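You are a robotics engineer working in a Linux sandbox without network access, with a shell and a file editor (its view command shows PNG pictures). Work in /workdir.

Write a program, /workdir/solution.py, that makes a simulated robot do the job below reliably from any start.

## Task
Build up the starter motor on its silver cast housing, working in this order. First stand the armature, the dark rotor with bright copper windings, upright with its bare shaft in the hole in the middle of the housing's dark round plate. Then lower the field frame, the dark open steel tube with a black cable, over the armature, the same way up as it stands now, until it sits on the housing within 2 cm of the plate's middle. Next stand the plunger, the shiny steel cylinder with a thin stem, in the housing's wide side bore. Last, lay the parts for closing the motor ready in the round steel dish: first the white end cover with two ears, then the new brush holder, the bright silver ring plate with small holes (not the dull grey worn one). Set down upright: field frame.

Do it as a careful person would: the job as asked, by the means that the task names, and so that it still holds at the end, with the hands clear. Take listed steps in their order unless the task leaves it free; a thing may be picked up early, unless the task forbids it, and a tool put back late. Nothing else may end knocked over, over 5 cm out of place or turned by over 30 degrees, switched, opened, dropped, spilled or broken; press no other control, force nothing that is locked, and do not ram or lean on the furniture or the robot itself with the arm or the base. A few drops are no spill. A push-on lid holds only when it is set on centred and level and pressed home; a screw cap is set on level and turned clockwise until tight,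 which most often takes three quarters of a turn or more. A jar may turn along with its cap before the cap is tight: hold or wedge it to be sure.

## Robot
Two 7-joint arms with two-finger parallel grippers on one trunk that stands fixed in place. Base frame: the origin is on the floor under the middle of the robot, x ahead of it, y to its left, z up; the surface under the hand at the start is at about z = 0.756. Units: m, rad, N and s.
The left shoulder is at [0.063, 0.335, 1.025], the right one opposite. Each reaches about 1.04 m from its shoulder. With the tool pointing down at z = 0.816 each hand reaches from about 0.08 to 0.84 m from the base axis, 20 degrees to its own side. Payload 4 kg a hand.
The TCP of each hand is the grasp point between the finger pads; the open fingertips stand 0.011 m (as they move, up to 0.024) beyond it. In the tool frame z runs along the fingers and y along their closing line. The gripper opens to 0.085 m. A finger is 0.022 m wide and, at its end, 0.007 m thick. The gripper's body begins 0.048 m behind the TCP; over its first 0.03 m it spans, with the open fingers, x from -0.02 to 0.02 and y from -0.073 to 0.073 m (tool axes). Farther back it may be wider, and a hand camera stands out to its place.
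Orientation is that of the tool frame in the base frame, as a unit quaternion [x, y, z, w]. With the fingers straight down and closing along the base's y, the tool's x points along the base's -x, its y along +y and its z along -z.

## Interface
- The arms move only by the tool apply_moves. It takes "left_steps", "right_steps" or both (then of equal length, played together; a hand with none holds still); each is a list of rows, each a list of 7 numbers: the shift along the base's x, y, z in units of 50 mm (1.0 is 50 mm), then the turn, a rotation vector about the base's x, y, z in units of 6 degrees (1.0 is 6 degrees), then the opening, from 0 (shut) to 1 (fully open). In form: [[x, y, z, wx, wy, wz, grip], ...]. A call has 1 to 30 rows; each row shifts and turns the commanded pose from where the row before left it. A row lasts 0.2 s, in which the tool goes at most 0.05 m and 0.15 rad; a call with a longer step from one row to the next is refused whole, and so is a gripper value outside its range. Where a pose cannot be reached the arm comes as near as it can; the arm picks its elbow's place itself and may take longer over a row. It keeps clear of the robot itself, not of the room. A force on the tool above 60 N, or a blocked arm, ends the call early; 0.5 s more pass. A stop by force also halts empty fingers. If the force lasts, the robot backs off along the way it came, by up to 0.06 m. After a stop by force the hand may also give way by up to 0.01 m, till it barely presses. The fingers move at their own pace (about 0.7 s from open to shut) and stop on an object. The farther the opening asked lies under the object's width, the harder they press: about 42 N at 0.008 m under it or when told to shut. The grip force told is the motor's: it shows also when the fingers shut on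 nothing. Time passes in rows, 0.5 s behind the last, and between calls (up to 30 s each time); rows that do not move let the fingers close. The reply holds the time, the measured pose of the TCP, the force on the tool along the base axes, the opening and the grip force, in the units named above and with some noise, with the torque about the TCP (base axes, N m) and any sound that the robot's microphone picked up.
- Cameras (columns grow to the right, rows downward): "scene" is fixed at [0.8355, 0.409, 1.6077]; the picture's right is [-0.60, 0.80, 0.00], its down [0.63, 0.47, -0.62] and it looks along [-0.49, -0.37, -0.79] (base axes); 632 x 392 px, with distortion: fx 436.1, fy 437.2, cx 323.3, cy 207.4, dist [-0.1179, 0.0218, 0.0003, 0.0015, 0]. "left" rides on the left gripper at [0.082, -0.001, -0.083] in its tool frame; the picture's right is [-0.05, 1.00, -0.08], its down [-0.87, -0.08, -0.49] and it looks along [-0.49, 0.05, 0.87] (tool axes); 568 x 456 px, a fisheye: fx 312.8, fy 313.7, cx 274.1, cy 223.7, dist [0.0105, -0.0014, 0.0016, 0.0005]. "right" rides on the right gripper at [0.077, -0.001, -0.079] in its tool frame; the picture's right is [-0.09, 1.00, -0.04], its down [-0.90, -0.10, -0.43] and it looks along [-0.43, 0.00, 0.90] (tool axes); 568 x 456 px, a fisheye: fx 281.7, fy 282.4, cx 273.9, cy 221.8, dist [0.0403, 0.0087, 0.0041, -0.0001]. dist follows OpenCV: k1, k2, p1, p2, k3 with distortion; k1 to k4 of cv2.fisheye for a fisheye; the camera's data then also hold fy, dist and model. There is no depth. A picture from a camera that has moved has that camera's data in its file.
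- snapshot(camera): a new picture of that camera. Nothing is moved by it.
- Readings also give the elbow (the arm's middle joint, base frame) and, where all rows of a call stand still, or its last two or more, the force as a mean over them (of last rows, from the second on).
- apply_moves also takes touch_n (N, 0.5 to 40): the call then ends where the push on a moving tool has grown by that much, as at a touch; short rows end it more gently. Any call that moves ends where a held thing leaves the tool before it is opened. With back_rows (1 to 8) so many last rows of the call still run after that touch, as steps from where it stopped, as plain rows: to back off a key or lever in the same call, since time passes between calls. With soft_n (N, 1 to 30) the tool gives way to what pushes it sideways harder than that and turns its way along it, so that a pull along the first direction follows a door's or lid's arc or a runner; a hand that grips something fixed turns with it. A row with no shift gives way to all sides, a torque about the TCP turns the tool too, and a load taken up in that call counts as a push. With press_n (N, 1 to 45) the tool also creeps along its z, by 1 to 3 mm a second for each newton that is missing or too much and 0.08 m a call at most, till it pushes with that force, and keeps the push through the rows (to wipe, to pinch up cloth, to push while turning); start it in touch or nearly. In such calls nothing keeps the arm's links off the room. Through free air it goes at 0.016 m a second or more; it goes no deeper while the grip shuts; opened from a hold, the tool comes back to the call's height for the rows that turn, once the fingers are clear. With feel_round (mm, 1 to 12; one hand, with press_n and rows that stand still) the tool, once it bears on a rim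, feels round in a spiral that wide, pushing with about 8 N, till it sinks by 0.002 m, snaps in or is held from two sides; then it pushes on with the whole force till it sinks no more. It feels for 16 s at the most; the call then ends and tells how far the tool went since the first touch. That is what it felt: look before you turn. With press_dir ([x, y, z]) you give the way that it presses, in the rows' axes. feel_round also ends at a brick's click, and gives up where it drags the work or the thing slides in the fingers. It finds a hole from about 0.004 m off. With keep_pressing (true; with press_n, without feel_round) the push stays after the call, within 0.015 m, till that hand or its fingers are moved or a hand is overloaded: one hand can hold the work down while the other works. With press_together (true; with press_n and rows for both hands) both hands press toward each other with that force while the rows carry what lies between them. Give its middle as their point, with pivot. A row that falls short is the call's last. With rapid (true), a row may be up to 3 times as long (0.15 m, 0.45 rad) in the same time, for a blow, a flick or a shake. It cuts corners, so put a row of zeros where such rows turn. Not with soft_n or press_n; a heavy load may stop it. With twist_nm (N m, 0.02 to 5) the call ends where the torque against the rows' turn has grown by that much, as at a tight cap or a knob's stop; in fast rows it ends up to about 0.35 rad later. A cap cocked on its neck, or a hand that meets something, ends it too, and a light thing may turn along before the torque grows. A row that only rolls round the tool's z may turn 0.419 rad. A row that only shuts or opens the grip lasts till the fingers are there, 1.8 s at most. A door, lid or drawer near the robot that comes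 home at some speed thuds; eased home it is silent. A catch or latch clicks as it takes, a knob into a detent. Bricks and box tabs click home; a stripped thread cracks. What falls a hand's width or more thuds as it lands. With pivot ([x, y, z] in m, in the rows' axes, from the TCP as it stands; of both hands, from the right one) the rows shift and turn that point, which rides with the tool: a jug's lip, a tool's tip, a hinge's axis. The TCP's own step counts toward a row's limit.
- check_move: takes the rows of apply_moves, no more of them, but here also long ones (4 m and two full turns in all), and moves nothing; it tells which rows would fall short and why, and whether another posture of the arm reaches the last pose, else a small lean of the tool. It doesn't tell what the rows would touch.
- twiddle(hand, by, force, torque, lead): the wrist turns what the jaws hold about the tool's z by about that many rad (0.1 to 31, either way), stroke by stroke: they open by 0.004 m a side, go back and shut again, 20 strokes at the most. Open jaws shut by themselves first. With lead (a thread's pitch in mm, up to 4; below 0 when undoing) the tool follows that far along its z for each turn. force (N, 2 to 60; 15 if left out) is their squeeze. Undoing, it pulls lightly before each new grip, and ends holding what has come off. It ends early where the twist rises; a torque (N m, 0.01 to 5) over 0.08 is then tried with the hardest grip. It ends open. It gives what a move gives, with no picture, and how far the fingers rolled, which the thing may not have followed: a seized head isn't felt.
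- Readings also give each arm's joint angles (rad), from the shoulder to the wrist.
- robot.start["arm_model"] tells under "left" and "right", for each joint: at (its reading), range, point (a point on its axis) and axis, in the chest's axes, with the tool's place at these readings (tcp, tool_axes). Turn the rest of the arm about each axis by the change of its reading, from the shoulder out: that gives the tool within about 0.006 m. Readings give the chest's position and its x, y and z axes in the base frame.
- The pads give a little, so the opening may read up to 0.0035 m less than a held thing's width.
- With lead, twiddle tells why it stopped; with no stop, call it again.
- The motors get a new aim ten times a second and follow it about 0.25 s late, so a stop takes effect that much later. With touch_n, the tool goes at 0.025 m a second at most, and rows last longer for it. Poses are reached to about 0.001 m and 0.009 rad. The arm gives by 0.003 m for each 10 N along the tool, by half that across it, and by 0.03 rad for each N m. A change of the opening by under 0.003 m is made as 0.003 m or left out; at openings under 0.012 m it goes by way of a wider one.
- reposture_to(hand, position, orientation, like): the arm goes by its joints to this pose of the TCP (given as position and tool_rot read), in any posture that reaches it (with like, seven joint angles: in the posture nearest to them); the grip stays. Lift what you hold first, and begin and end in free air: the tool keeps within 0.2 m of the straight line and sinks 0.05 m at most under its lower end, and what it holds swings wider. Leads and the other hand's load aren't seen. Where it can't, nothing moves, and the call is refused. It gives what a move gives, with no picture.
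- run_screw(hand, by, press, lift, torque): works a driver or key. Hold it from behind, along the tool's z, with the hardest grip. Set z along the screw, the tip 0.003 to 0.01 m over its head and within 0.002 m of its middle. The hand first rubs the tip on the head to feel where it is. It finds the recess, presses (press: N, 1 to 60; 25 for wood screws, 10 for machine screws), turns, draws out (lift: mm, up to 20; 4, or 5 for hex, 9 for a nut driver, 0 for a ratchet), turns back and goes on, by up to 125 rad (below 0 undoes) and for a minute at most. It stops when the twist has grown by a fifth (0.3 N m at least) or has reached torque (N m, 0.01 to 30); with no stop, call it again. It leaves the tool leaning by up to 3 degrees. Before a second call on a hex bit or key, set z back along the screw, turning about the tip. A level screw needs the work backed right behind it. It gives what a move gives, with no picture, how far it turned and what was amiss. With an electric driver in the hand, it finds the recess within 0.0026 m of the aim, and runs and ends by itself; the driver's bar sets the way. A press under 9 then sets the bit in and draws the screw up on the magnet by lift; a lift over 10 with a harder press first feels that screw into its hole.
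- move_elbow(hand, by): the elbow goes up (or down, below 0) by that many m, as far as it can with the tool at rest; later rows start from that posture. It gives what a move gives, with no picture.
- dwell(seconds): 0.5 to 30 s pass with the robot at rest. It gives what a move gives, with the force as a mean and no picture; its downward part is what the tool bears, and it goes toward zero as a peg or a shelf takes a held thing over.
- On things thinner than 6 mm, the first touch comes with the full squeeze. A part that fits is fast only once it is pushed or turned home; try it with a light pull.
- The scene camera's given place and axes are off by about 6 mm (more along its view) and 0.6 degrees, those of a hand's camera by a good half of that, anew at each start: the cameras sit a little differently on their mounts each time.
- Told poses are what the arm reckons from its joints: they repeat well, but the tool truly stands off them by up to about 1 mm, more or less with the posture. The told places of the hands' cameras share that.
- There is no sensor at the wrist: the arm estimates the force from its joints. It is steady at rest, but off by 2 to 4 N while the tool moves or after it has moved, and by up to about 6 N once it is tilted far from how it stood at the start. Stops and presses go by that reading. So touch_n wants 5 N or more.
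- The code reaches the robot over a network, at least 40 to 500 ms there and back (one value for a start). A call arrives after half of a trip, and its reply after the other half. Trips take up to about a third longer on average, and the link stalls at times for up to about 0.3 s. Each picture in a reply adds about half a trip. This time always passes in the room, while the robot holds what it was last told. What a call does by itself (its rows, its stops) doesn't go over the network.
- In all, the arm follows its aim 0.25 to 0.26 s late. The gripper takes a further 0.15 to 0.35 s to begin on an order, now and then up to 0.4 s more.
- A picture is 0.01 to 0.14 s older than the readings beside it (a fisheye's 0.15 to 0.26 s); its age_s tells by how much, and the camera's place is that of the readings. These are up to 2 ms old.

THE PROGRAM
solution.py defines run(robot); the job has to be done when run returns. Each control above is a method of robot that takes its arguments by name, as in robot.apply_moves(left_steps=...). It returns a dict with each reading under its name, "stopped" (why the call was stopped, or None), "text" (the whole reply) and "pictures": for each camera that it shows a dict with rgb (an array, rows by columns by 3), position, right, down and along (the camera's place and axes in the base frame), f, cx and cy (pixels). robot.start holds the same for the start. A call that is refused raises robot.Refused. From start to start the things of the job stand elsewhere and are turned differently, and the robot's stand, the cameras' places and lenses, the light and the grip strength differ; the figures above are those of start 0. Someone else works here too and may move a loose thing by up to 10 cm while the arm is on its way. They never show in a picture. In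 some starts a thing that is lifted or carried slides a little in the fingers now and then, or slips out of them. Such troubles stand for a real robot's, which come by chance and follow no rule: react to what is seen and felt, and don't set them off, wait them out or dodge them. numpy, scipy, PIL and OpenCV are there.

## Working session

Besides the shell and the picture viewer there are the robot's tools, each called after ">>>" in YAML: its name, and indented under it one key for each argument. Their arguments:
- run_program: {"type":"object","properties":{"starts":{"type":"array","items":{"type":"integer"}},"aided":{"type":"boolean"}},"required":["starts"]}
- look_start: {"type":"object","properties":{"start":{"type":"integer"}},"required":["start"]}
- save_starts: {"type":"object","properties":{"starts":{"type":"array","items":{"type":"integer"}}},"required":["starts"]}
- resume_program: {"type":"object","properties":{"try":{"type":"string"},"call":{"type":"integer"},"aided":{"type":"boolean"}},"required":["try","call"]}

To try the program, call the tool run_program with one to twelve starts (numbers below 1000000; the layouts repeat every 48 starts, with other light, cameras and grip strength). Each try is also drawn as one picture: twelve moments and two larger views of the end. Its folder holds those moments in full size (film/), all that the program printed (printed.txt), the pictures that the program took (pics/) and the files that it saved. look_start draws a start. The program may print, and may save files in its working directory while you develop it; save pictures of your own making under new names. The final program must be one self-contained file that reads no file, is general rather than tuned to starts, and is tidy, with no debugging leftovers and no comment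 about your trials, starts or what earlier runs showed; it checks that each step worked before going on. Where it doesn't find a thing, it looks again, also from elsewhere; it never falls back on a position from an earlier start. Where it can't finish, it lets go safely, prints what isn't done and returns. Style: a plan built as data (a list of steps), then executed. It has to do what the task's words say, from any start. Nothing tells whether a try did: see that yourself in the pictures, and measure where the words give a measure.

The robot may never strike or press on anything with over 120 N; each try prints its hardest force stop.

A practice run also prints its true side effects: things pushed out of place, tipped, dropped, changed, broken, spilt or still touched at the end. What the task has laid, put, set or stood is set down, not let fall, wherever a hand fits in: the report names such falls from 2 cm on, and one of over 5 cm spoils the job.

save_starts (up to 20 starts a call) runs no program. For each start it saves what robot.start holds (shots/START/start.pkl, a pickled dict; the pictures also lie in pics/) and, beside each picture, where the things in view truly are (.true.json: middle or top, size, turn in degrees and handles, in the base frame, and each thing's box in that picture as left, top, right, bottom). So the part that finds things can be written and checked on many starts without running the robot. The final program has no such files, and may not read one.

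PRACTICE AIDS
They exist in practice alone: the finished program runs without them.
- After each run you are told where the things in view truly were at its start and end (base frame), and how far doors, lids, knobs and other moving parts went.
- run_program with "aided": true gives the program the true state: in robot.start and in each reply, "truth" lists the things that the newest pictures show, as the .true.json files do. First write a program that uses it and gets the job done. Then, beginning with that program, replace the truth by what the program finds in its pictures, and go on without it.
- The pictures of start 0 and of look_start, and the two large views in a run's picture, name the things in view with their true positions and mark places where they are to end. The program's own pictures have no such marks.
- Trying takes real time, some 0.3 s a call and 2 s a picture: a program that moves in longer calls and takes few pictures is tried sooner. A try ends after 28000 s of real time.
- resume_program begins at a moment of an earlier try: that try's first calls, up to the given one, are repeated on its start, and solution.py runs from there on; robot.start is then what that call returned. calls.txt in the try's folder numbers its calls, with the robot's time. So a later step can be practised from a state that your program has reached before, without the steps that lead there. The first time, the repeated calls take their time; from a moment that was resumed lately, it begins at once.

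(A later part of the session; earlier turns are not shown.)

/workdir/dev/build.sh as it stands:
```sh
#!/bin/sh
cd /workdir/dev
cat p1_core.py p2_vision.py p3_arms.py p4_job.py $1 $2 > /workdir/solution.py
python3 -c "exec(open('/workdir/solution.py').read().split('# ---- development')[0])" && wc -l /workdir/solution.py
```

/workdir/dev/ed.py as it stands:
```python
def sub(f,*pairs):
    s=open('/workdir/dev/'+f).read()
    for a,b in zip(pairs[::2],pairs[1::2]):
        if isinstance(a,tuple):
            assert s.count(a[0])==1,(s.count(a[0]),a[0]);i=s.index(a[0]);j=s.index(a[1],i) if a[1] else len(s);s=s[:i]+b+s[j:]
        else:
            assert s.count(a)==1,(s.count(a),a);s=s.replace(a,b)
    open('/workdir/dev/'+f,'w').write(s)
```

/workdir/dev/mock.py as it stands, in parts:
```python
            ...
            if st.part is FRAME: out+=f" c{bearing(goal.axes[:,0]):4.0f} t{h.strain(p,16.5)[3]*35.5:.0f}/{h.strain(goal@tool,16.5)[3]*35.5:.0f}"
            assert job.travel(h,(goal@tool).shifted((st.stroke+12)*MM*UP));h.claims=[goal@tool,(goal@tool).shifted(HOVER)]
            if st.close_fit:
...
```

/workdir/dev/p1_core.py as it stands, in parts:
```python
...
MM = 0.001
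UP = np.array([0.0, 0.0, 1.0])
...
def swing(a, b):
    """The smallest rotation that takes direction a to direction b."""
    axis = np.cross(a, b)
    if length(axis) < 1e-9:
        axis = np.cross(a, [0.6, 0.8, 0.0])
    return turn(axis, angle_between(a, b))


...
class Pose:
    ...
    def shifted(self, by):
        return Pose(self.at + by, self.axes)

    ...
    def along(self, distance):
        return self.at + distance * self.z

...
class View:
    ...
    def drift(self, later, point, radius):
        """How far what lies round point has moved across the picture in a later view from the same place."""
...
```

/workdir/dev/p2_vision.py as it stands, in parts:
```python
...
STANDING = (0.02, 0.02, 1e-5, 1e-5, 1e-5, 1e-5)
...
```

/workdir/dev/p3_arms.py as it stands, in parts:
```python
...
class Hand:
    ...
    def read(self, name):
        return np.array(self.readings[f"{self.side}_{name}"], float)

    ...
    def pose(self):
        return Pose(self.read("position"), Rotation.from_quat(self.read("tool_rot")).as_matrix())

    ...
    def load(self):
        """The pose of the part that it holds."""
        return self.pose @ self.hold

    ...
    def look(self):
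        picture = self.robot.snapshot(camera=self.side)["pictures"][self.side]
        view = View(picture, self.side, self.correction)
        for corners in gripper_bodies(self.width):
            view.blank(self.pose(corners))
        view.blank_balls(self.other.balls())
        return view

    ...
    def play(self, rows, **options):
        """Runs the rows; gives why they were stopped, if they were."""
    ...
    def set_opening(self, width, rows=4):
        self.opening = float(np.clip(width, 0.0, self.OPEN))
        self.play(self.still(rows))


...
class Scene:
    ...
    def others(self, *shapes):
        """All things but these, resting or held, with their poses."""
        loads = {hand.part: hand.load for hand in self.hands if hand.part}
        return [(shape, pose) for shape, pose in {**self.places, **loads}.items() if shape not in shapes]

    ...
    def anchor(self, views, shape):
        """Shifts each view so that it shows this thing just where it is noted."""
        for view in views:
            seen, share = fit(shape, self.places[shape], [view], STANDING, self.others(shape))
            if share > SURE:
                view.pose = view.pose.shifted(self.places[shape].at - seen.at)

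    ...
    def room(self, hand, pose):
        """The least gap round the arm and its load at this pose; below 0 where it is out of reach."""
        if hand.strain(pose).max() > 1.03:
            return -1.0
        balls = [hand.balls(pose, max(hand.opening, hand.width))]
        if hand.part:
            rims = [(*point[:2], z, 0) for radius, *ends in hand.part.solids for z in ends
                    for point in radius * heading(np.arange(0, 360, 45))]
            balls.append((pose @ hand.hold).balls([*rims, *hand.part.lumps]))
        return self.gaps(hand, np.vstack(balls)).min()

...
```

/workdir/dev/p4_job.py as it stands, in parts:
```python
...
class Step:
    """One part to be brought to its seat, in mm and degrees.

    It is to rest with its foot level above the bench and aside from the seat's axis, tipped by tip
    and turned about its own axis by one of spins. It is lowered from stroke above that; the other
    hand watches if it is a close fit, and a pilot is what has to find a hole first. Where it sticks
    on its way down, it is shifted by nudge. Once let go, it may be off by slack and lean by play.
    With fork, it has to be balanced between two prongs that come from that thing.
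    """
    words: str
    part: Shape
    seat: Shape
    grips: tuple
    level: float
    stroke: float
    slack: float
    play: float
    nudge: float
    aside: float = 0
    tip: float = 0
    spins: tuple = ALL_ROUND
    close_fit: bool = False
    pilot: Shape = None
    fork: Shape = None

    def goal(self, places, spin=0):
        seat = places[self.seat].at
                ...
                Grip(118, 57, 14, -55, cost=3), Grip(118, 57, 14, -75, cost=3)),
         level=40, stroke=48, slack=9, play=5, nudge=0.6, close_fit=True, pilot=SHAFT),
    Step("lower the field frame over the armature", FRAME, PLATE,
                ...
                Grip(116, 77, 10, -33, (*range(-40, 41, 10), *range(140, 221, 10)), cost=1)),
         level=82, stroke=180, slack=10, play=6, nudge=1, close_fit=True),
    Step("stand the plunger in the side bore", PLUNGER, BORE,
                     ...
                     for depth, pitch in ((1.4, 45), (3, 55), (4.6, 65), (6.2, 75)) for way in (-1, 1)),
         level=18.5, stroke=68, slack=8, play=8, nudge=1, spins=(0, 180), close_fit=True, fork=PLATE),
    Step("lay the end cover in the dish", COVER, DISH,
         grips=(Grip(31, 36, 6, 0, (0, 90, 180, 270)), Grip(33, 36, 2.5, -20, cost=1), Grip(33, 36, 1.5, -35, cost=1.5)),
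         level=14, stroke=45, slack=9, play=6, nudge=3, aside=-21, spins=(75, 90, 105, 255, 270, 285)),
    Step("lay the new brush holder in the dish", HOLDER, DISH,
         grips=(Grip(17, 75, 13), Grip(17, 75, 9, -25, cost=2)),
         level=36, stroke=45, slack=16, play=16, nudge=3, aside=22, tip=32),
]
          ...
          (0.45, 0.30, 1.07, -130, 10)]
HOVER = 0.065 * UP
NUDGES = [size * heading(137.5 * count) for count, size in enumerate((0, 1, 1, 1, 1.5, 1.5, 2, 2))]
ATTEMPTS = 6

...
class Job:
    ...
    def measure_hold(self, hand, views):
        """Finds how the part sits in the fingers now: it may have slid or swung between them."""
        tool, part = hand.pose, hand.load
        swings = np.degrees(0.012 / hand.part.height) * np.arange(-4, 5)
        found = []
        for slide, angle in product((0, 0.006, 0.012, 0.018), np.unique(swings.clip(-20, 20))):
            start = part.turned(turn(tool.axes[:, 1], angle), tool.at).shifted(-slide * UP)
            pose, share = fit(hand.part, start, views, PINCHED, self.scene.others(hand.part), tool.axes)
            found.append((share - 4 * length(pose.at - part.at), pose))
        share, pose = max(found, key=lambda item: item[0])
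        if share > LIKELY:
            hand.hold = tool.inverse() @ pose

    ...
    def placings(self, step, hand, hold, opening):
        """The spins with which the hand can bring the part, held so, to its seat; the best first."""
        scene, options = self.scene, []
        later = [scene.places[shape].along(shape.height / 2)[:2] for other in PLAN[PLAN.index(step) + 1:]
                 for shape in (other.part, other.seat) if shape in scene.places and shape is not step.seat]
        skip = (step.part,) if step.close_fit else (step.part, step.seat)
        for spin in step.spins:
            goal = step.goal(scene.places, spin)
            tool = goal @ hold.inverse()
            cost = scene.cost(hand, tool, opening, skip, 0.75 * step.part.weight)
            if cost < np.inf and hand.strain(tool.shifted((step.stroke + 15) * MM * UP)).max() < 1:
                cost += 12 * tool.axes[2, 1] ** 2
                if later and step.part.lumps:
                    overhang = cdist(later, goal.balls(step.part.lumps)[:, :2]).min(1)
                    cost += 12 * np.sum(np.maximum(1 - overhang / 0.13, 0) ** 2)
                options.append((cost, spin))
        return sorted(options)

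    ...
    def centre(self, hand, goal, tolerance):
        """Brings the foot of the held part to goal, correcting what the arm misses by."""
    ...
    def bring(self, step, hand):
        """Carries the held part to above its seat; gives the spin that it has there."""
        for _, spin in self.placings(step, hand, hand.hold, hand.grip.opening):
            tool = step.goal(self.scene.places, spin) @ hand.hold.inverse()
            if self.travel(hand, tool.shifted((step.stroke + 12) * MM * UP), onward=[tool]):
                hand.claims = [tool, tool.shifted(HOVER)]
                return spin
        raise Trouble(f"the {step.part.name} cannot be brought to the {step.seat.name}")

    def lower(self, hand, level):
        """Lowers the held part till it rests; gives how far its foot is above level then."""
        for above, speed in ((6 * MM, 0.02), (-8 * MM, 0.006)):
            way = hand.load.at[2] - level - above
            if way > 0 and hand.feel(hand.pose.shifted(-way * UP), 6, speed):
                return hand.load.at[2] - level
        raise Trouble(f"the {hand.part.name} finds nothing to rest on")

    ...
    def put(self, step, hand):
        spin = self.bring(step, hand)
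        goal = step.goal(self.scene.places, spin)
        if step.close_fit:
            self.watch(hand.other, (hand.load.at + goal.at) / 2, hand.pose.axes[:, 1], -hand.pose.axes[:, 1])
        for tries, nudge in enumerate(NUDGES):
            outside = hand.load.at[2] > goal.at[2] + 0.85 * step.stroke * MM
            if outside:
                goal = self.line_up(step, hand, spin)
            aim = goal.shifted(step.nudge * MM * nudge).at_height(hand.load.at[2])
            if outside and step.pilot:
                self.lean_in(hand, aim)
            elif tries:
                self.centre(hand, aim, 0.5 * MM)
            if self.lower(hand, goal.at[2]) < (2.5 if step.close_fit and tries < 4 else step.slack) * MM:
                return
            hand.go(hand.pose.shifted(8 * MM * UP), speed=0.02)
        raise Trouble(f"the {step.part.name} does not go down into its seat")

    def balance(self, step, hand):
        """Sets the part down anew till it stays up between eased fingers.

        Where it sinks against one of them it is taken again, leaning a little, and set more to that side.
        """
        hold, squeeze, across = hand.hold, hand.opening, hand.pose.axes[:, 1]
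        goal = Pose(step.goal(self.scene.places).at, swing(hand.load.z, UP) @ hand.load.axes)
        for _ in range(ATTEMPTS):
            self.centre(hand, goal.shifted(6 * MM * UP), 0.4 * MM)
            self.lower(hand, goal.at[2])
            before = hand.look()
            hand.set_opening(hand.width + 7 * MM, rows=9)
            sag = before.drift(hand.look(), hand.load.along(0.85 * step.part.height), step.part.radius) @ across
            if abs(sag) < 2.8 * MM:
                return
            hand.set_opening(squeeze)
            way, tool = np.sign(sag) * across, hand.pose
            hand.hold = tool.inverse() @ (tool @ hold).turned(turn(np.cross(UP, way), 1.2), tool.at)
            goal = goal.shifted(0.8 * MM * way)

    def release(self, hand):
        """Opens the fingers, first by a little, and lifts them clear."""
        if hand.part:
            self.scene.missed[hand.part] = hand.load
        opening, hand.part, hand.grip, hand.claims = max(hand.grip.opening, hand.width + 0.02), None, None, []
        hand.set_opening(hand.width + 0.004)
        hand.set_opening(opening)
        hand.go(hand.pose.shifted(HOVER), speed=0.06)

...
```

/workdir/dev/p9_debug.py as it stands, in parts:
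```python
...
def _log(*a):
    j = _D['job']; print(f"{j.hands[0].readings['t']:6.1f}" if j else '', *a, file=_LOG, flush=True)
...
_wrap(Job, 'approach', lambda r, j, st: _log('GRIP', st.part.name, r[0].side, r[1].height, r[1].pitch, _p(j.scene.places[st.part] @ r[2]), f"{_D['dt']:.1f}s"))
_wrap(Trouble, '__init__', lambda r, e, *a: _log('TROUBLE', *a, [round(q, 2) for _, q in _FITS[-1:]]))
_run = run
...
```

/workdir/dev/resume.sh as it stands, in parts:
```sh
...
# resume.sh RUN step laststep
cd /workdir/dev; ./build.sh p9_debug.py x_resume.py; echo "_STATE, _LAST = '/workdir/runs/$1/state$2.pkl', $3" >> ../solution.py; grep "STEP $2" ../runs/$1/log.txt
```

```bash
cd /workdir/dev && cat > e.py <<'EOF'
from ed import sub
sub('p4_job.py',
 ('    def balance(', '    def release('),
 '''    def balance(self, step, hand):
        """Sets the part down anew till it stays up between eased fingers, each time more to where it sank."""
        squeeze, across = hand.opening, hand.pose.axes[:, 1]
        goal = Pose(step.goal(self.scene.places).at, swing(hand.load.z, UP) @ hand.load.axes)
        for _ in range(10):
            self.centre(hand, goal.shifted(6 * MM * UP), 0.4 * MM)
            self.lower(hand, goal.at[2])
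            before = hand.look()
            hand.set_opening(hand.width + 7 * MM, rows=9)
            sag = before.drift(hand.look(), hand.load.along(0.8 * step.part.height), step.part.radius) @ across
            if abs(sag) < 2.2 * MM:
                return
            hand.set_opening(squeeze)
            goal = goal.shifted(((hand.load.at - goal.at) @ across / 2 + 0.7 * MM * np.sign(sag)) * across)

''',
 '''on its way down, it is shifted by nudge. Once let go, it may be off by slack and lean by play.
    With fork,''', '''more than proud above its rest, it is shifted by nudge. Once let go, it may be off by slack and lean
    by play. With fork,''',
 '    slack: float\n    play: float\n    nudge: float\n', '    proud: float\n    nudge: float\n    slack: float\n    play: float\n',
 'slack=9, play=5, nudge=0.6,', 'proud=4.5, nudge=0.6, slack=12, play=6,',
 'slack=10, play=6, nudge=1,', 'proud=3, nudge=1, slack=15, play=8,',
 'slack=8, play=8, nudge=1, spins=(0, 180), close_fit=True,', 'proud=4, nudge=1, slack=8, play=8, spins=(0, 180), close_fit=True,',
 'slack=9, play=6, nudge=3, aside=-21, spins', 'proud=6, nudge=3, slack=12, play=8, aside=-21,\n         spins',
 'slack=16, play=16, nudge=3,', 'proud=12, nudge=3, slack=18, play=28,',
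 '(2.5 if step.close_fit and tries < 4 else step.slack) * MM', 'step.proud * (1 if tries < 5 else 2.5) * MM',
 'HOVER = 0.065 * UP\n', 'HOVER = 0.065 * UP\nHEADROOM = 25  # mm, for a part that slides or swings in the fingers while it is carried\n',
 '(step.stroke + 15) * MM', '(step.stroke + HEADROOM) * MM',
 '(step.stroke + 12) * MM', '(step.stroke + HEADROOM) * MM',
 'np.arange(-4, 5)', 'np.arange(-6, 7)', 'swings.clip(-20, 20)', 'swings.clip(-30, 30)')
sub('p3_arms.py',
 '[view], STANDING, self.others(shape))', '[view], STANDING, [*self.others(shape), *self.missed.items()])',
 'rims = [(*point[:2], z, 0)', 'rims = [(*point[:2], z, 10)')
sub('p9_debug.py', "_log('TROUBLE', *a,", "_log('TROUBLE', *a, *[h.load.at * 1000 for h in _D['job'].hands if h.part],")
s=open('mock.py').read().replace('st.stroke+12','st.stroke+HEADROOM');open('mock.py','w').write(s)
EOF
python3 e.py && ./build.sh p9_debug.py && (python3 mock.py $(seq 0 2 47) > /tmp/m0.txt & python3 mock.py $(seq 1 2 47) > /tmp/m1.txt; wait) ; cat /tmp/m0.txt /tmp/m1.txt | wc -l; grep -h TROUBLE /tmp/m0.txt /tmp/m1.txt; sort -n /tmp/m0.txt /tmp/m1.txt | awk -F'|' '{print $2}' | awk '{print $1 $2}' | sort | uniq -c | sort -rn | head -5;  sort -n /tmp/m0.txt /tmp/m1.txt | awk -F'|' '{print $3}' | awk '{print $1}' | sort | uniq -c
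```

```text
1370 /workdir/solution.py
46
     45 r0
      1 r-25-15/25
      1 l-33
     38 l-48
      7 r-48
```

>>> run_program:
  starts: [5,8,20,22,37,42]
  aided: true

```text
start 5: the program ran to its end; ended at 676 s after 354 calls; force stops 0; side effects: end cover tipped; picture: runs/028_start5/film.png
truly, at the start (base frame, m): armature middle [0.628, -0.272, 0.858], turned -54.0 degrees; housing bearing bore top [0.577, -0.117, 0.792], turned -88.0 degrees; field frame middle [0.601, 0.161, 0.82], turned 116.0 degrees; field frame seat top [0.577, -0.117, 0.834], turned -88.0 degrees; solenoid plunger middle [0.448, -0.218, 0.764], turned -86.0 degrees; plunger bore top [0.529, -0.012, 0.77], turned -88.0 degrees; end cover middle [0.642, 0.302, 0.772], turned -93.0 degrees; screw dish top [0.43, 0.382, 0.766], turned 96.0 degrees; brush holder middle [0.441, 0.103, 0.762], turned 50.0 degrees; drive housing middle [0.557, -0.071, 0.795], turned -88.0 degrees; number two carbon brush middle [0.425, 0.117, 0.761], slid to -0.0 (shut 0.0, open 0.007); number one carbon brush middle [0.455, 0.119, 0.761], slid to -0.0 (shut 0.0, open 0.007); steel parts dish middle [0.43, 0.382, 0.773], turned 96.0 degrees; field lead middle [0.616, 0.224, 0.794]
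truly, at the end (base frame, m): armature middle [0.577, -0.117, 0.898], turned -9.0 degrees; housing bearing bore top [0.577, -0.117, 0.792], turned -88.0 degrees; field frame middle [0.583, -0.113, 0.902], turned 42.0 degrees; field frame seat top [0.577, -0.117, 0.834], turned -88.0 degrees; solenoid plunger middle [0.53, -0.013, 0.821], turned -65.0 degrees; plunger bore top [0.529, -0.012, 0.77], turned -88.0 degrees; end cover middle [0.689, -0.135, 0.772], turned -125.0 degrees; screw dish top [0.43, 0.382, 0.766], turned 96.0 degrees; brush holder middle [0.441, 0.103, 0.762], turned 50.0 degrees; empty pail middle [0.508, 0.654, 0.872], turned 81.0 degrees; steel parts dish middle [0.43, 0.382, 0.773], turned 96.0 degrees
truly, parts that move: number two carbon brush slides from 0 (shut) to 7 (open) mm: -0 at the start, -0 to -0 on the way, -0 at the end; number one carbon brush slides from 0 (shut) to 7 (open) mm: -0 at the start, -0 to -0 on the way, -0 at the end; shift lever turns from 0 (shut) to 25 (open) degrees: -0 at the start, -0 to -0 on the way, -0 at the end; number three carbon brush slides from 0 (shut) to 7 (open) mm: -0 at the start, -0 to -0 on the way, -0 at the end; empty pail handle turns from 0 (shut) to 236 (open) degrees: -0 at the start, -0 to -0 on the way, -0 at the end; number four carbon brush slides from 0 (shut) to 7 (open) mm: -0 at the start, -0 to -0 on the way, -0 at the end
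done: stand the armature in the hole of the housing's plate
lower the field frame over the armature: the field frame does not go down into its seat
done: lower the field frame over the armature
done: stand the plunger in the side bore
lay the end cover in the dish: the end cover is not where it was
lay the end cover in the dish: the end cover is not where it was
lay the end cover in the dish: the end cover is not where it was
lay the end cover in the dish: the end cover is not where it was
lay the end cover in the dish: the end cover is not where it was
lay the end cover in the dish: the end cover is not where it was
giving up: it did not work in 6 attempts
not done: lay the end cover in the dish
not done: lay the new brush holder in the dish

start 8: the program ran to its end; ended at 526 s after 267 calls; force stops 0; side effects: none; picture: runs/028_start8/film.png
truly, at the start (base frame, m): armature middle [0.545, -0.35, 0.868], turned 92.0 degrees; housing bearing bore top [0.602, -0.179, 0.803], turned -93.0 degrees; field frame middle [0.598, 0.068, 0.83], turned 61.0 degrees; field frame seat top [0.602, -0.179, 0.845], turned -93.0 degrees; solenoid plunger middle [0.466, -0.268, 0.774], turned -91.0 degrees; end cover middle [0.69, 0.237, 0.782], turned -95.0 degrees; screw dish top [0.505, 0.298, 0.777], turned -59.0 degrees; brush holder middle [0.442, -0.159, 0.772], turned 105.0 degrees; field lead middle [0.658, 0.093, 0.804]; number three carbon brush middle [0.447, -0.18, 0.771], slid to -0.0 (shut 0.0, open 0.007); steel parts dish middle [0.505, 0.298, 0.784], turned -59.0 degrees; shift lever middle [0.567, -0.08, 0.798], turned to -0.0 degrees (shut 0.0, open 25.0); drive housing middle [0.587, -0.131, 0.806], turned -93.0 degrees
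truly, at the end (base frame, m): armature middle [0.602, -0.179, 0.908], turned 115.0 degrees; housing bearing bore top [0.602, -0.179, 0.803], turned -93.0 degrees; field frame middle [0.61, -0.175, 0.912], turned 26.0 degrees; field frame seat top [0.602, -0.179, 0.845], turned -93.0 degrees; solenoid plunger middle [0.564, -0.069, 0.832], turned -71.0 degrees; plunger bore top [0.564, -0.07, 0.781], turned -93.0 degrees; end cover middle [0.494, 0.315, 0.796], turned -135.0 degrees; screw dish top [0.505, 0.298, 0.777], turned -59.0 degrees; brush holder middle [0.523, 0.275, 0.803], turned 95.0 degrees; empty pail middle [0.574, 0.681, 0.889], turned 79.0 degrees; empty pail handle middle [0.59, 0.761, 0.921], turned to -0.0 degrees (shut 0.0, open 236.0); number one carbon brush middle [0.521, 0.294, 0.811], slid to -0.0 (shut 0.0, open 0.007); number two carbon brush middle [0.505, 0.269, 0.811], slid to -0.0 (shut 0.0, open 0.007); steel parts dish middle [0.505, 0.298, 0.784], turned -59.0 degrees
truly, parts that move: number three carbon brush slides from 0 (shut) to 7 (open) mm: -0 at the start, -0 to -0 on the way, -0 at the end; shift lever turns from 0 (shut) to 25 (open) degrees: -0 at the start, -0 to -0 on the way, -0 at the end; number four carbon brush slides from 0 (shut) to 7 (open) mm: -0 at the start, -0 to -0 on the way, -0 at the end; number one carbon brush slides from 0 (shut) to 7 (open) mm: -0 at the start, -0 to -0 on the way, -0 at the end; number two carbon brush slides from 0 (shut) to 7 (open) mm: -0 at the start, -0 to -0 on the way, -0 at the end; empty pail handle turns from 0 (shut) to 236 (open) degrees: -0 at the start, -0 to -0 on the way, -0 at the end; impact wrench anvil turns from 0 (shut) to 360 (open) degrees: 0 at the start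, 0 to 0 on the way, 0 at the end
stand the armature in the hole of the housing's plate: the right arm fell short of its aim
stand the armature in the hole of the housing's plate: the right arm fell short of its aim
done: stand the armature in the hole of the housing's plate
done: lower the field frame over the armature
done: stand the plunger in the side bore
lay the end cover in the dish: stopped in row 10 (left hand): the held thing left the tool; the commanded pose is now the measured one
lay the end cover in the dish: the end cover is not where it was
done: lay the end cover in the dish
done: lay the new brush holder in the dish

start 20: the program ran to its end; ended at 263 s after 149 calls; force stops 0; side effects: none; picture: runs/028_start20/film.png
truly, at the start (base frame, m): armature middle [0.576, -0.396, 0.864], turned 177.0 degrees; housing bearing bore top [0.546, -0.154, 0.799], turned -92.0 degrees; field frame middle [0.561, 0.066, 0.826], turned -158.0 degrees; field frame seat top [0.546, -0.154, 0.841], turned -92.0 degrees; solenoid plunger middle [0.411, -0.246, 0.77], turned -91.0 degrees; plunger bore top [0.507, -0.046, 0.777], turned -92.0 degrees; end cover middle [0.635, 0.26, 0.778], turned -97.0 degrees; screw dish top [0.429, 0.355, 0.773], turned -78.0 degrees; brush holder middle [0.389, -0.141, 0.768], turned 169.0 degrees; field lead middle [0.498, 0.084, 0.8]; number two carbon brush middle [0.385, -0.161, 0.767], slid to -0.0 (shut 0.0, open 0.007); drive housing middle [0.53, -0.107, 0.802], turned -92.0 degrees; number three carbon brush middle [0.409, -0.145, 0.767], slid to -0.0 (shut 0.0, open 0.007); steel parts dish middle [0.429, 0.355, 0.78], turned -78.0 degrees; shift lever middle [0.51, -0.056, 0.793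], turned to -0.0 degrees (shut 0.0, open 25.0)
truly, at the end (base frame, m): armature middle [0.568, -0.269, 0.813], turned -168.0 degrees; housing bearing bore top [0.545, -0.151, 0.799], turned -93.0 degrees; field frame middle [0.561, 0.066, 0.826], turned -158.0 degrees; field frame seat top [0.545, -0.151, 0.841], turned -93.0 degrees; solenoid plunger middle [0.411, -0.246, 0.77], turned -91.0 degrees; plunger bore top [0.506, -0.042, 0.777], turned -93.0 degrees; end cover middle [0.635, 0.26, 0.778], turned -97.0 degrees; screw dish top [0.429, 0.355, 0.773], turned -78.0 degrees; brush holder middle [0.389, -0.141, 0.768], turned 169.0 degrees; drive housing middle [0.529, -0.104, 0.802], turned -93.0 degrees; foil seal middle [0.746, -0.463, 0.828], its own corners [[0.736, -0.426, 0.827], [0.72, -0.49, 0.828], [0.757, -0.499, 0.827], [0.773, -0.435, 0.828]], 100% lying open; six by eighty-five millimetre hex bolt middle [0.74, -0.329, 0.762], turned 75.0 degrees; grease tin middle [0.734, -0.46, 0.803], turned -92.0 degrees; empty pail middle [0.491, 0.701, 0.876], turned 57.0 degrees; empty pail handle middle [0.532, 0.765, 0.906], turned to -0.0 degrees (shut 0.0, open 236.0); number three carbon brush middle [0.409, -0.145, 0.767], slid to -0.0 (shut 0.0, open 0.007)
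truly, parts that move: number two carbon brush slides from 0 (shut) to 7 (open) mm: -0 at the start, -0 to -0 on the way, -0 at the end; number three carbon brush slides from 0 (shut) to 7 (open) mm: -0 at the start, -0 to -0 on the way, -0 at the end; shift lever turns from 0 (shut) to 25 (open) degrees: -0 at the start, -0 to -0 on the way, -0 at the end; number four carbon brush slides from 0 (shut) to 7 (open) mm: -0 at the start, -0 to -0 on the way, -0 at the end; number one carbon brush slides from 0 (shut) to 7 (open) mm: -0 at the start, -0 to -0 on the way, -0 at the end; empty pail handle turns from 0 (shut) to 236 (open) degrees: -0 at the start, -0 to -0 on the way, -0 at the end
stand the armature in the hole of the housing's plate: the right arm fell short of its aim
stand the armature in the hole of the housing's plate: the armature cannot be brought to the housing
stand the armature in the hole of the housing's plate: the armature cannot be brought to the housing
stand the armature in the hole of the housing's plate: the armature cannot be brought to the housing
stand the armature in the hole of the housing's plate: the armature cannot be brought to the housing
stand the armature in the hole of the housing's plate: the armature cannot be brought to the housing
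giving up: it did not work in 6 attempts
the hands are not clear: the armature has slipped from the fingers
not done: stand the armature in the hole of the housing's plate
not done: lower the field frame over the armature
not done: stand the plunger in the side bore
not done: lay the end cover in the dish
not done: lay the new brush holder in the dish

start 22: the program ran to its end; ended at 411 s after 217 calls; force stops 0; side effects: none; picture: runs/028_start22/film.png
truly, at the start (base frame, m): armature middle [0.468, -0.34, 0.861], turned -46.0 degrees; housing bearing bore top [0.536, -0.135, 0.795], turned -91.0 degrees; field frame middle [0.555, 0.113, 0.823], turned -72.0 degrees; field frame seat top [0.536, -0.135, 0.837], turned -91.0 degrees; solenoid plunger middle [0.402, -0.229, 0.766], turned -89.0 degrees; end cover middle [0.627, 0.291, 0.774], turned -78.0 degrees; screw dish top [0.44, 0.351, 0.769], turned 140.0 degrees; brush holder middle [0.43, 0.11, 0.765], turned 158.0 degrees; drive housing middle [0.519, -0.088, 0.798], turned -91.0 degrees; shift lever middle [0.497, -0.038, 0.79], turned to -0.0 degrees (shut 0.0, open 25.0); number four carbon brush middle [0.438, 0.13, 0.764], slid to -0.0 (shut 0.0, open 0.007); field lead middle [0.532, 0.052, 0.796]
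truly, at the end (base frame, m): armature middle [0.537, -0.135, 0.901], turned -15.0 degrees; housing bearing bore top [0.536, -0.135, 0.795], turned -91.0 degrees; field frame middle [0.541, -0.141, 0.905], turned -49.0 degrees; field frame seat top [0.536, -0.135, 0.837], turned -91.0 degrees; solenoid plunger middle [0.495, -0.029, 0.824], turned -69.0 degrees; plunger bore top [0.494, -0.028, 0.773], turned -91.0 degrees; end cover middle [0.431, 0.368, 0.788], turned -135.0 degrees; screw dish top [0.44, 0.351, 0.769], turned 140.0 degrees; brush holder middle [0.454, 0.327, 0.798], turned 130.0 degrees; empty pail middle [0.472, 0.72, 0.877], turned 104.0 degrees; empty pail handle middle [0.452, 0.796, 0.908], turned to -0.0 degrees (shut 0.0, open 236.0); number one carbon brush middle [0.442, 0.341, 0.809], slid to -0.0 (shut 0.0, open 0.007); number four carbon brush middle [0.47, 0.34, 0.799], slid to -0.0 (shut 0.0, open 0.007); number two carbon brush middle [0.437, 0.315, 0.796], slid to -0.0 (shut 0.0, open 0.007); steel parts dish middle [0.44, 0.351, 0.776], turned 140.0 degrees; number three carbon brush middle [0.465, 0.314, 0.786], slid to -0.0 (shut 0.0, open 0.007)
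truly, parts that move: shift lever turns from 0 (shut) to 25 (open) degrees: -0 at the start, -0 to -0 on the way, -0 at the end; number four carbon brush slides from 0 (shut) to 7 (open) mm: -0 at the start, -0 to -0 on the way, -0 at the end; number one carbon brush slides from 0 (shut) to 7 (open) mm: -0 at the start, -0 to -0 on the way, -0 at the end; number two carbon brush slides from 0 (shut) to 7 (open) mm: -0 at the start, -0 to -0 on the way, -0 at the end; empty pail handle turns from 0 (shut) to 236 (open) degrees: -0 at the start, -0 to -0 on the way, -0 at the end; number three carbon brush slides from 0 (shut) to 7 (open) mm: -0 at the start, -0 to -0 on the way, -0 at the end
done: stand the armature in the hole of the housing's plate
done: lower the field frame over the armature
done: stand the plunger in the side bore
done: lay the end cover in the dish
done: lay the new brush holder in the dish

start 37: the program ran to its end; ended at 401 s after 199 calls; force stops 0; side effects: none; picture: runs/028_start37/film.png
truly, at the start (base frame, m): armature middle [0.484, -0.531, 0.866], turned -132.0 degrees; housing bearing bore top [0.596, -0.208, 0.8], turned -94.0 degrees; field frame middle [0.633, 0.052, 0.828], turned 8.0 degrees; field frame seat top [0.596, -0.208, 0.842], turned -94.0 degrees; solenoid plunger middle [0.457, -0.293, 0.772], turned -93.0 degrees; plunger bore top [0.561, -0.098, 0.778], turned -94.0 degrees; end cover middle [0.889, 0.272, 0.779], turned -20.0 degrees; screw dish top [0.505, 0.223, 0.774], turned 143.0 degrees; brush holder middle [0.474, 0.003, 0.77], turned 62.0 degrees; number one carbon brush middle [0.484, 0.022, 0.769], slid to -0.0 (shut 0.0, open 0.007); number four carbon brush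 middle [0.492, -0.006, 0.769], slid to -0.0 (shut 0.0, open 0.007); steel parts dish middle [0.505, 0.223, 0.781], turned 143.0 degrees; field lead middle [0.689, 0.018, 0.802]; drive housing middle [0.582, -0.16, 0.803], turned -94.0 degrees
truly, at the end (base frame, m): armature middle [0.596, -0.208, 0.906], turned -86.0 degrees; housing bearing bore top [0.596, -0.208, 0.8], turned -94.0 degrees; field frame middle [0.604, -0.206, 0.91], turned 9.0 degrees; field frame seat top [0.596, -0.208, 0.842], turned -94.0 degrees; solenoid plunger middle [0.561, -0.098, 0.829], turned -72.0 degrees; plunger bore top [0.561, -0.098, 0.778], turned -94.0 degrees; end cover middle [0.497, 0.241, 0.793], turned 19.0 degrees; screw dish top [0.506, 0.223, 0.774], turned 143.0 degrees; brush holder middle [0.52, 0.199, 0.803], turned 20.0 degrees; empty pail handle middle [0.602, 0.639, 0.911], turned to -0.0 degrees (shut 0.0, open 236.0); empty pail middle [0.604, 0.561, 0.88], turned 92.0 degrees
truly, parts that move: number one carbon brush slides from 0 (shut) to 7 (open) mm: -0 at the start, -0 to -0 on the way, -0 at the end; number four carbon brush slides from 0 (shut) to 7 (open) mm: -0 at the start, -0 to -0 on the way, -0 at the end; number three carbon brush slides from 0 (shut) to 7 (open) mm: -0 at the start, -0 to -0 on the way, -0 at the end; shift lever turns from 0 (shut) to 25 (open) degrees: -0 at the start, -0 to -0 on the way, -0 at the end; number two carbon brush slides from 0 (shut) to 7 (open) mm: -0 at the start, -0 to -0 on the way, -0 at the end; empty pail handle turns from 0 (shut) to 236 (open) degrees: -0 at the start, -0 to -0 on the way, -0 at the end
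done: stand the armature in the hole of the housing's plate
done: lower the field frame over the armature
done: stand the plunger in the side bore
done: lay the end cover in the dish
done: lay the new brush holder in the dish

start 42: the program ran to its end; ended at 539 s after 284 calls; force stops 0; side effects: none; picture: runs/028_start42/film.png
truly, at the start (base frame, m): armature middle [0.582, -0.322, 0.868], turned 118.0 degrees; housing bearing bore top [0.59, -0.12, 0.802], turned -93.0 degrees; field frame middle [0.6, 0.146, 0.83], turned 46.0 degrees; field frame seat top [0.59, -0.12, 0.844], turned -93.0 degrees; solenoid plunger middle [0.453, -0.209, 0.774], turned -92.0 degrees; plunger bore top [0.552, -0.011, 0.78], turned -93.0 degrees; end cover middle [0.73, 0.272, 0.781], turned -176.0 degrees; screw dish top [0.523, 0.365, 0.776], turned -133.0 degrees; brush holder middle [0.459, 0.132, 0.772], turned -106.0 degrees; number one carbon brush middle [0.454, 0.111, 0.771], slid to -0.0 (shut 0.0, open 0.007); number three carbon brush middle [0.465, 0.152, 0.771], slid to -0.0 (shut 0.0, open 0.007)
truly, at the end (base frame, m): armature middle [0.59, -0.12, 0.908], turned 132.0 degrees; housing bearing bore top [0.59, -0.12, 0.802], turned -93.0 degrees; field frame middle [0.6, -0.122, 0.912], turned -5.0 degrees; field frame seat top [0.59, -0.12, 0.844], turned -93.0 degrees; solenoid plunger middle [0.553, -0.012, 0.831], turned -71.0 degrees; plunger bore top [0.552, -0.011, 0.78], turned -93.0 degrees; end cover middle [0.514, 0.383, 0.795], turned -159.0 degrees; screw dish top [0.523, 0.365, 0.776], turned -133.0 degrees; brush holder middle [0.537, 0.341, 0.805], turned -139.0 degrees; empty pail handle middle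 [0.569, 0.745, 0.902], turned to -0.0 degrees (shut 0.0, open 236.0); empty pail middle [0.578, 0.673, 0.874], turned 97.0 degrees; number four carbon brush middle [0.524, 0.354, 0.815], slid to -0.0 (shut 0.0, open 0.007); number three carbon brush middle [0.552, 0.355, 0.807], slid to -0.0 (shut 0.0, open 0.007); number one carbon brush middle [0.521, 0.328, 0.801], slid to -0.0 (shut 0.0, open 0.007); steel parts dish middle [0.523, 0.365, 0.783], turned -133.0 degrees; number two carbon brush middle [0.549, 0.329, 0.793], slid to -0.0 (shut 0.0, open 0.007)
truly, parts that move: number one carbon brush slides from 0 (shut) to 7 (open) mm: -0 at the start, -0 to -0 on the way, -0 at the end; number three carbon brush slides from 0 (shut) to 7 (open) mm: -0 at the start, -0 to -0 on the way, -0 at the end; shift lever turns from 0 (shut) to 25 (open) degrees: -0 at the start, -0 to -0 on the way, -0 at the end; number four carbon brush slides from 0 (shut) to 7 (open) mm: -0 at the start, -0 to -0 on the way, -0 at the end; empty pail handle turns from 0 (shut) to 236 (open) degrees: -0 at the start, -0 to -0 on the way, -0 at the end; number two carbon brush slides from 0 (shut) to 7 (open) mm: -0 at the start, -0 to -0 on the way, -0 at the end
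stand the armature in the hole of the housing's plate: the armature has slipped from the fingers
done: stand the armature in the hole of the housing's plate
lower the field frame over the armature: the field frame does not go down into its seat
done: lower the field frame over the armature
done: stand the plunger in the side bore
done: lay the end cover in the dish
done: lay the new brush holder in the dish
```

```bash
cd /workdir/dev && awk '/GRIP arm/{p=1} p' ../runs/028_start20/log.txt | grep -v 'look\|NOROUTE' | sed 's/  */ /g; s/\[ /[/g' | cut -c1-190 | head -24; echo; grep -B3 -A1 'fell short' ../runs/028_start8/log.txt | sed 's/  */ /g; s/\[ /[/g' | cut -c1-170
```

```text
 87.1 GRIP armature right 184 0 [575.8 -395.7 955.7] z[0. 0. -57.3] x-0 1.0s
 87.1 confirm armature [0.75] [-0.1 -0.4 0. ]
 87.1 TRUTH armature [0.576, -0.396, 0.864] 177.0 0 [0.759, 0.97]
 88.9 r 5 [575.6 -396.1 1004.4] z[-0.1 -0. -57.3] x0 F [-0.4 0.3 -0.8] w60.0 e2/63 
 92.1 r 13 T [575.2 -396.6 956.4] z[0.3 0.2 -57.3] x0 F [1.1 -0.6 -0.5] w60.0 e2/62 
 93.3 r 3 [575.9 -395.6 955.3] z[-0. -0.3 -57.3] x-0 F [-0.2 -0.2 -0.9] w60.3 e2/62 
 95.1 r 4 [575.9 -395.7 955.3] z[-0. -0.3 -57.3] x-0 F [-0.1 -0.1 -0.9] w37.1 e2/62 
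 96.9 r 4 [575.9 -395.6 955.4] z[0.1 -0.3 -57.3] x-0 F [0.1 0. -1. ] w31.9 e2/62 
 99.5 r 10 [576.3 -396.1 985.6] z[-0. -0.3 -57.3] x-0 F [-0.7 0.6 -12.7] w31.9 e2/63 
 105.1 r 24 [546.1 -153.8 1068.4] z[0.1 -0.2 -57.3] x29 F [-0.1 1.6 -12.3] w31.6 e1/64 foot [545.4 -154.3 871.8] z[0.2 -0. 57.3] x30 
 112.2 l 21 [459. -116.9 954.9] z[40.8 -23.5 -32.6] x-30 F [0.4 0.2 -1.2] w85.3 e4/64 
 112.2 confirm housing [0.82] [1.1 0.1 0. ]
 112.2 TRUTH field frame seat [0.546, -0.154, 0.841] -92.0
 112.2 hold [-0.6 -0.7 196.6] z[0.1 0.3 -57.3] x-0 -> [3.7 1.4 200.6] z[-1.2 0.2 -57.3] x-0 [0.76, 0.75, 0.73, 0.6, 0.58, 0.54]
 112.2 TRUTH armature [0.547, -0.154, 0.974] -158.0 1 [0.868, 1.08]
 112.2 pilot [0. 0. -0.] [0.55] seat [547.9 -154.5 758.8]
 115.7 r 6 [547.3 -152.8 1047.6] z[-0.6 -0.5 -57.3] x30 F [-0.3 -0.4 -12.8] w31.6 e1/63 foot [549.2 -153.9 847. ] z[-0.4 -0.2 57.3] x30 
 116.9 r 3 [546.7 -153.6 1047.3] z[-0.6 -0.5 -57.3] x30 F [-0.6 0.5 -12.9] w31.6 e1/63 foot [548.6 -154.7 846.7] z[-0.4 -0.2 57.3] x30 
 118.1 r 3 [545.6 -153.1 1047.1] z[-0.6 -0.5 -57.3] x30 F [0. -0.2 -12.7] w31.6 e1/63 foot [547.5 -154.2 846.5] z[-0.4 -0.2 57.3] x30 
 120.3 r 8 [580. -168.8 1043.6] z[-10.9 3.8 -56.1] x31 F [-0.4 0.2 -12.5] w31.6 e1/58 foot [545.6 -154.8 846.4] z[10. -4.6 56.2] x31 
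 121.5 r 3 [580.2 -166. 1044. ] z[-10.9 3.8 -56.1] x31 F [1.3 -0.4 -13.3] w31.6 e1/58 foot [545.8 -152. 846.8] z[10. -4.6 56.2] x31 
 122.7 r 3 [579.9 -167.6 1043.9] z[-10.9 3.8 -56.1] x31 F [0.7 0.4 -13.3] w31.6 e1/58 foot [545.5 -153.6 846.7] z[10. -4.6 56.2] x31 
 125.1 r 11 T [580.2 -168.1 1039. ] z[-11. 3.9 -56.1] x31 F [0.4 0.7 -9.1] w31.6 e1/58 foot [545.7 -153.8 841.9] z[10. -4.7 56.2] x31 touch
 127.5 r 9 [585.5 -170.3 1039. ] z[-11.1 3.9 -56.1] x31 F [-1.5 0.5 -10.6] w31.6 e1/58 foot [550.6 -156.1 841.9] z[10.1 -4.6 56.2] x31 

 117.3 r 7 [600.3 -179.2 1066.3] z[0.2 0.2 -57.3] x30 F [0. 1.8 9.6] w26.8 e1/61 foot [604.6 -174.8 865.3] z[-0.7 -0.6 57.3] x30 
 118.9 r 5 [600.1 -179.6 1064.7] z[0.6 0.4 -57.3] x30 F [-0.6 2. 25.3] w26.4 e1/61 foot [605.8 -174.4 863.7] z[-1.1 -0.8 57.3] x30 
 120.5 r 5 [600.8 -178.6 1064.8] z[0.1 -0.1 -57.3] x30 F [-1.6 2. 42. ] w26.4 e1/61 foot [604.9 -175.1 863.7] z[-0.7 -0.3 57.3] x30 
 120.5 TROUBLE the right arm fell short of its aim [604.9 -175.1 863.7] []
 126.5 l 21 [391.5 535. 1134.8] z[0.2 -0.5 -57.3] x-0 F [-0.1 1. -1.1] w85.2 e4/68 
--
 131.8 r 11 [597.3 -181.5 1065.1] z[-1.8 -0.1 -57.3] x15 F [-3. 1.1 24.1] w26.4 e1/61 foot [595.4 -179.2 864. ] z[1.2 -0.1 57.3] x15 
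 133.2 r 4 [598.3 -180.2 1065.3] z[-1.6 -0.3 -57.3] x15 F [-2.6 1.4 5.1] w26.4 e0/60 foot [597.3 -178.6 864.2] z[1. 0.1 57.3] x15 
 134.7 r 4 [598.9 -181.6 1066.2] z[-1.1 -1.2 -57.3] x15 F [-1.3 0.1 -11.9] w26.4 e0/60 foot [599.5 -183. 865.1] z[0.5 0.9 57.3] x15 
 134.7 TROUBLE the right arm fell short of its aim [599.5 -183. 865.1] []
 136.7 r 6 [599.6 -178.9 1078.5] z[-0.6 -0.2 -57.3] x15 F [-0.9 -1. -11.8] w26.4 e1/61 foot [602.2 -176.8 877.4] z[-0.1 -0.1 57.3] x15 
```

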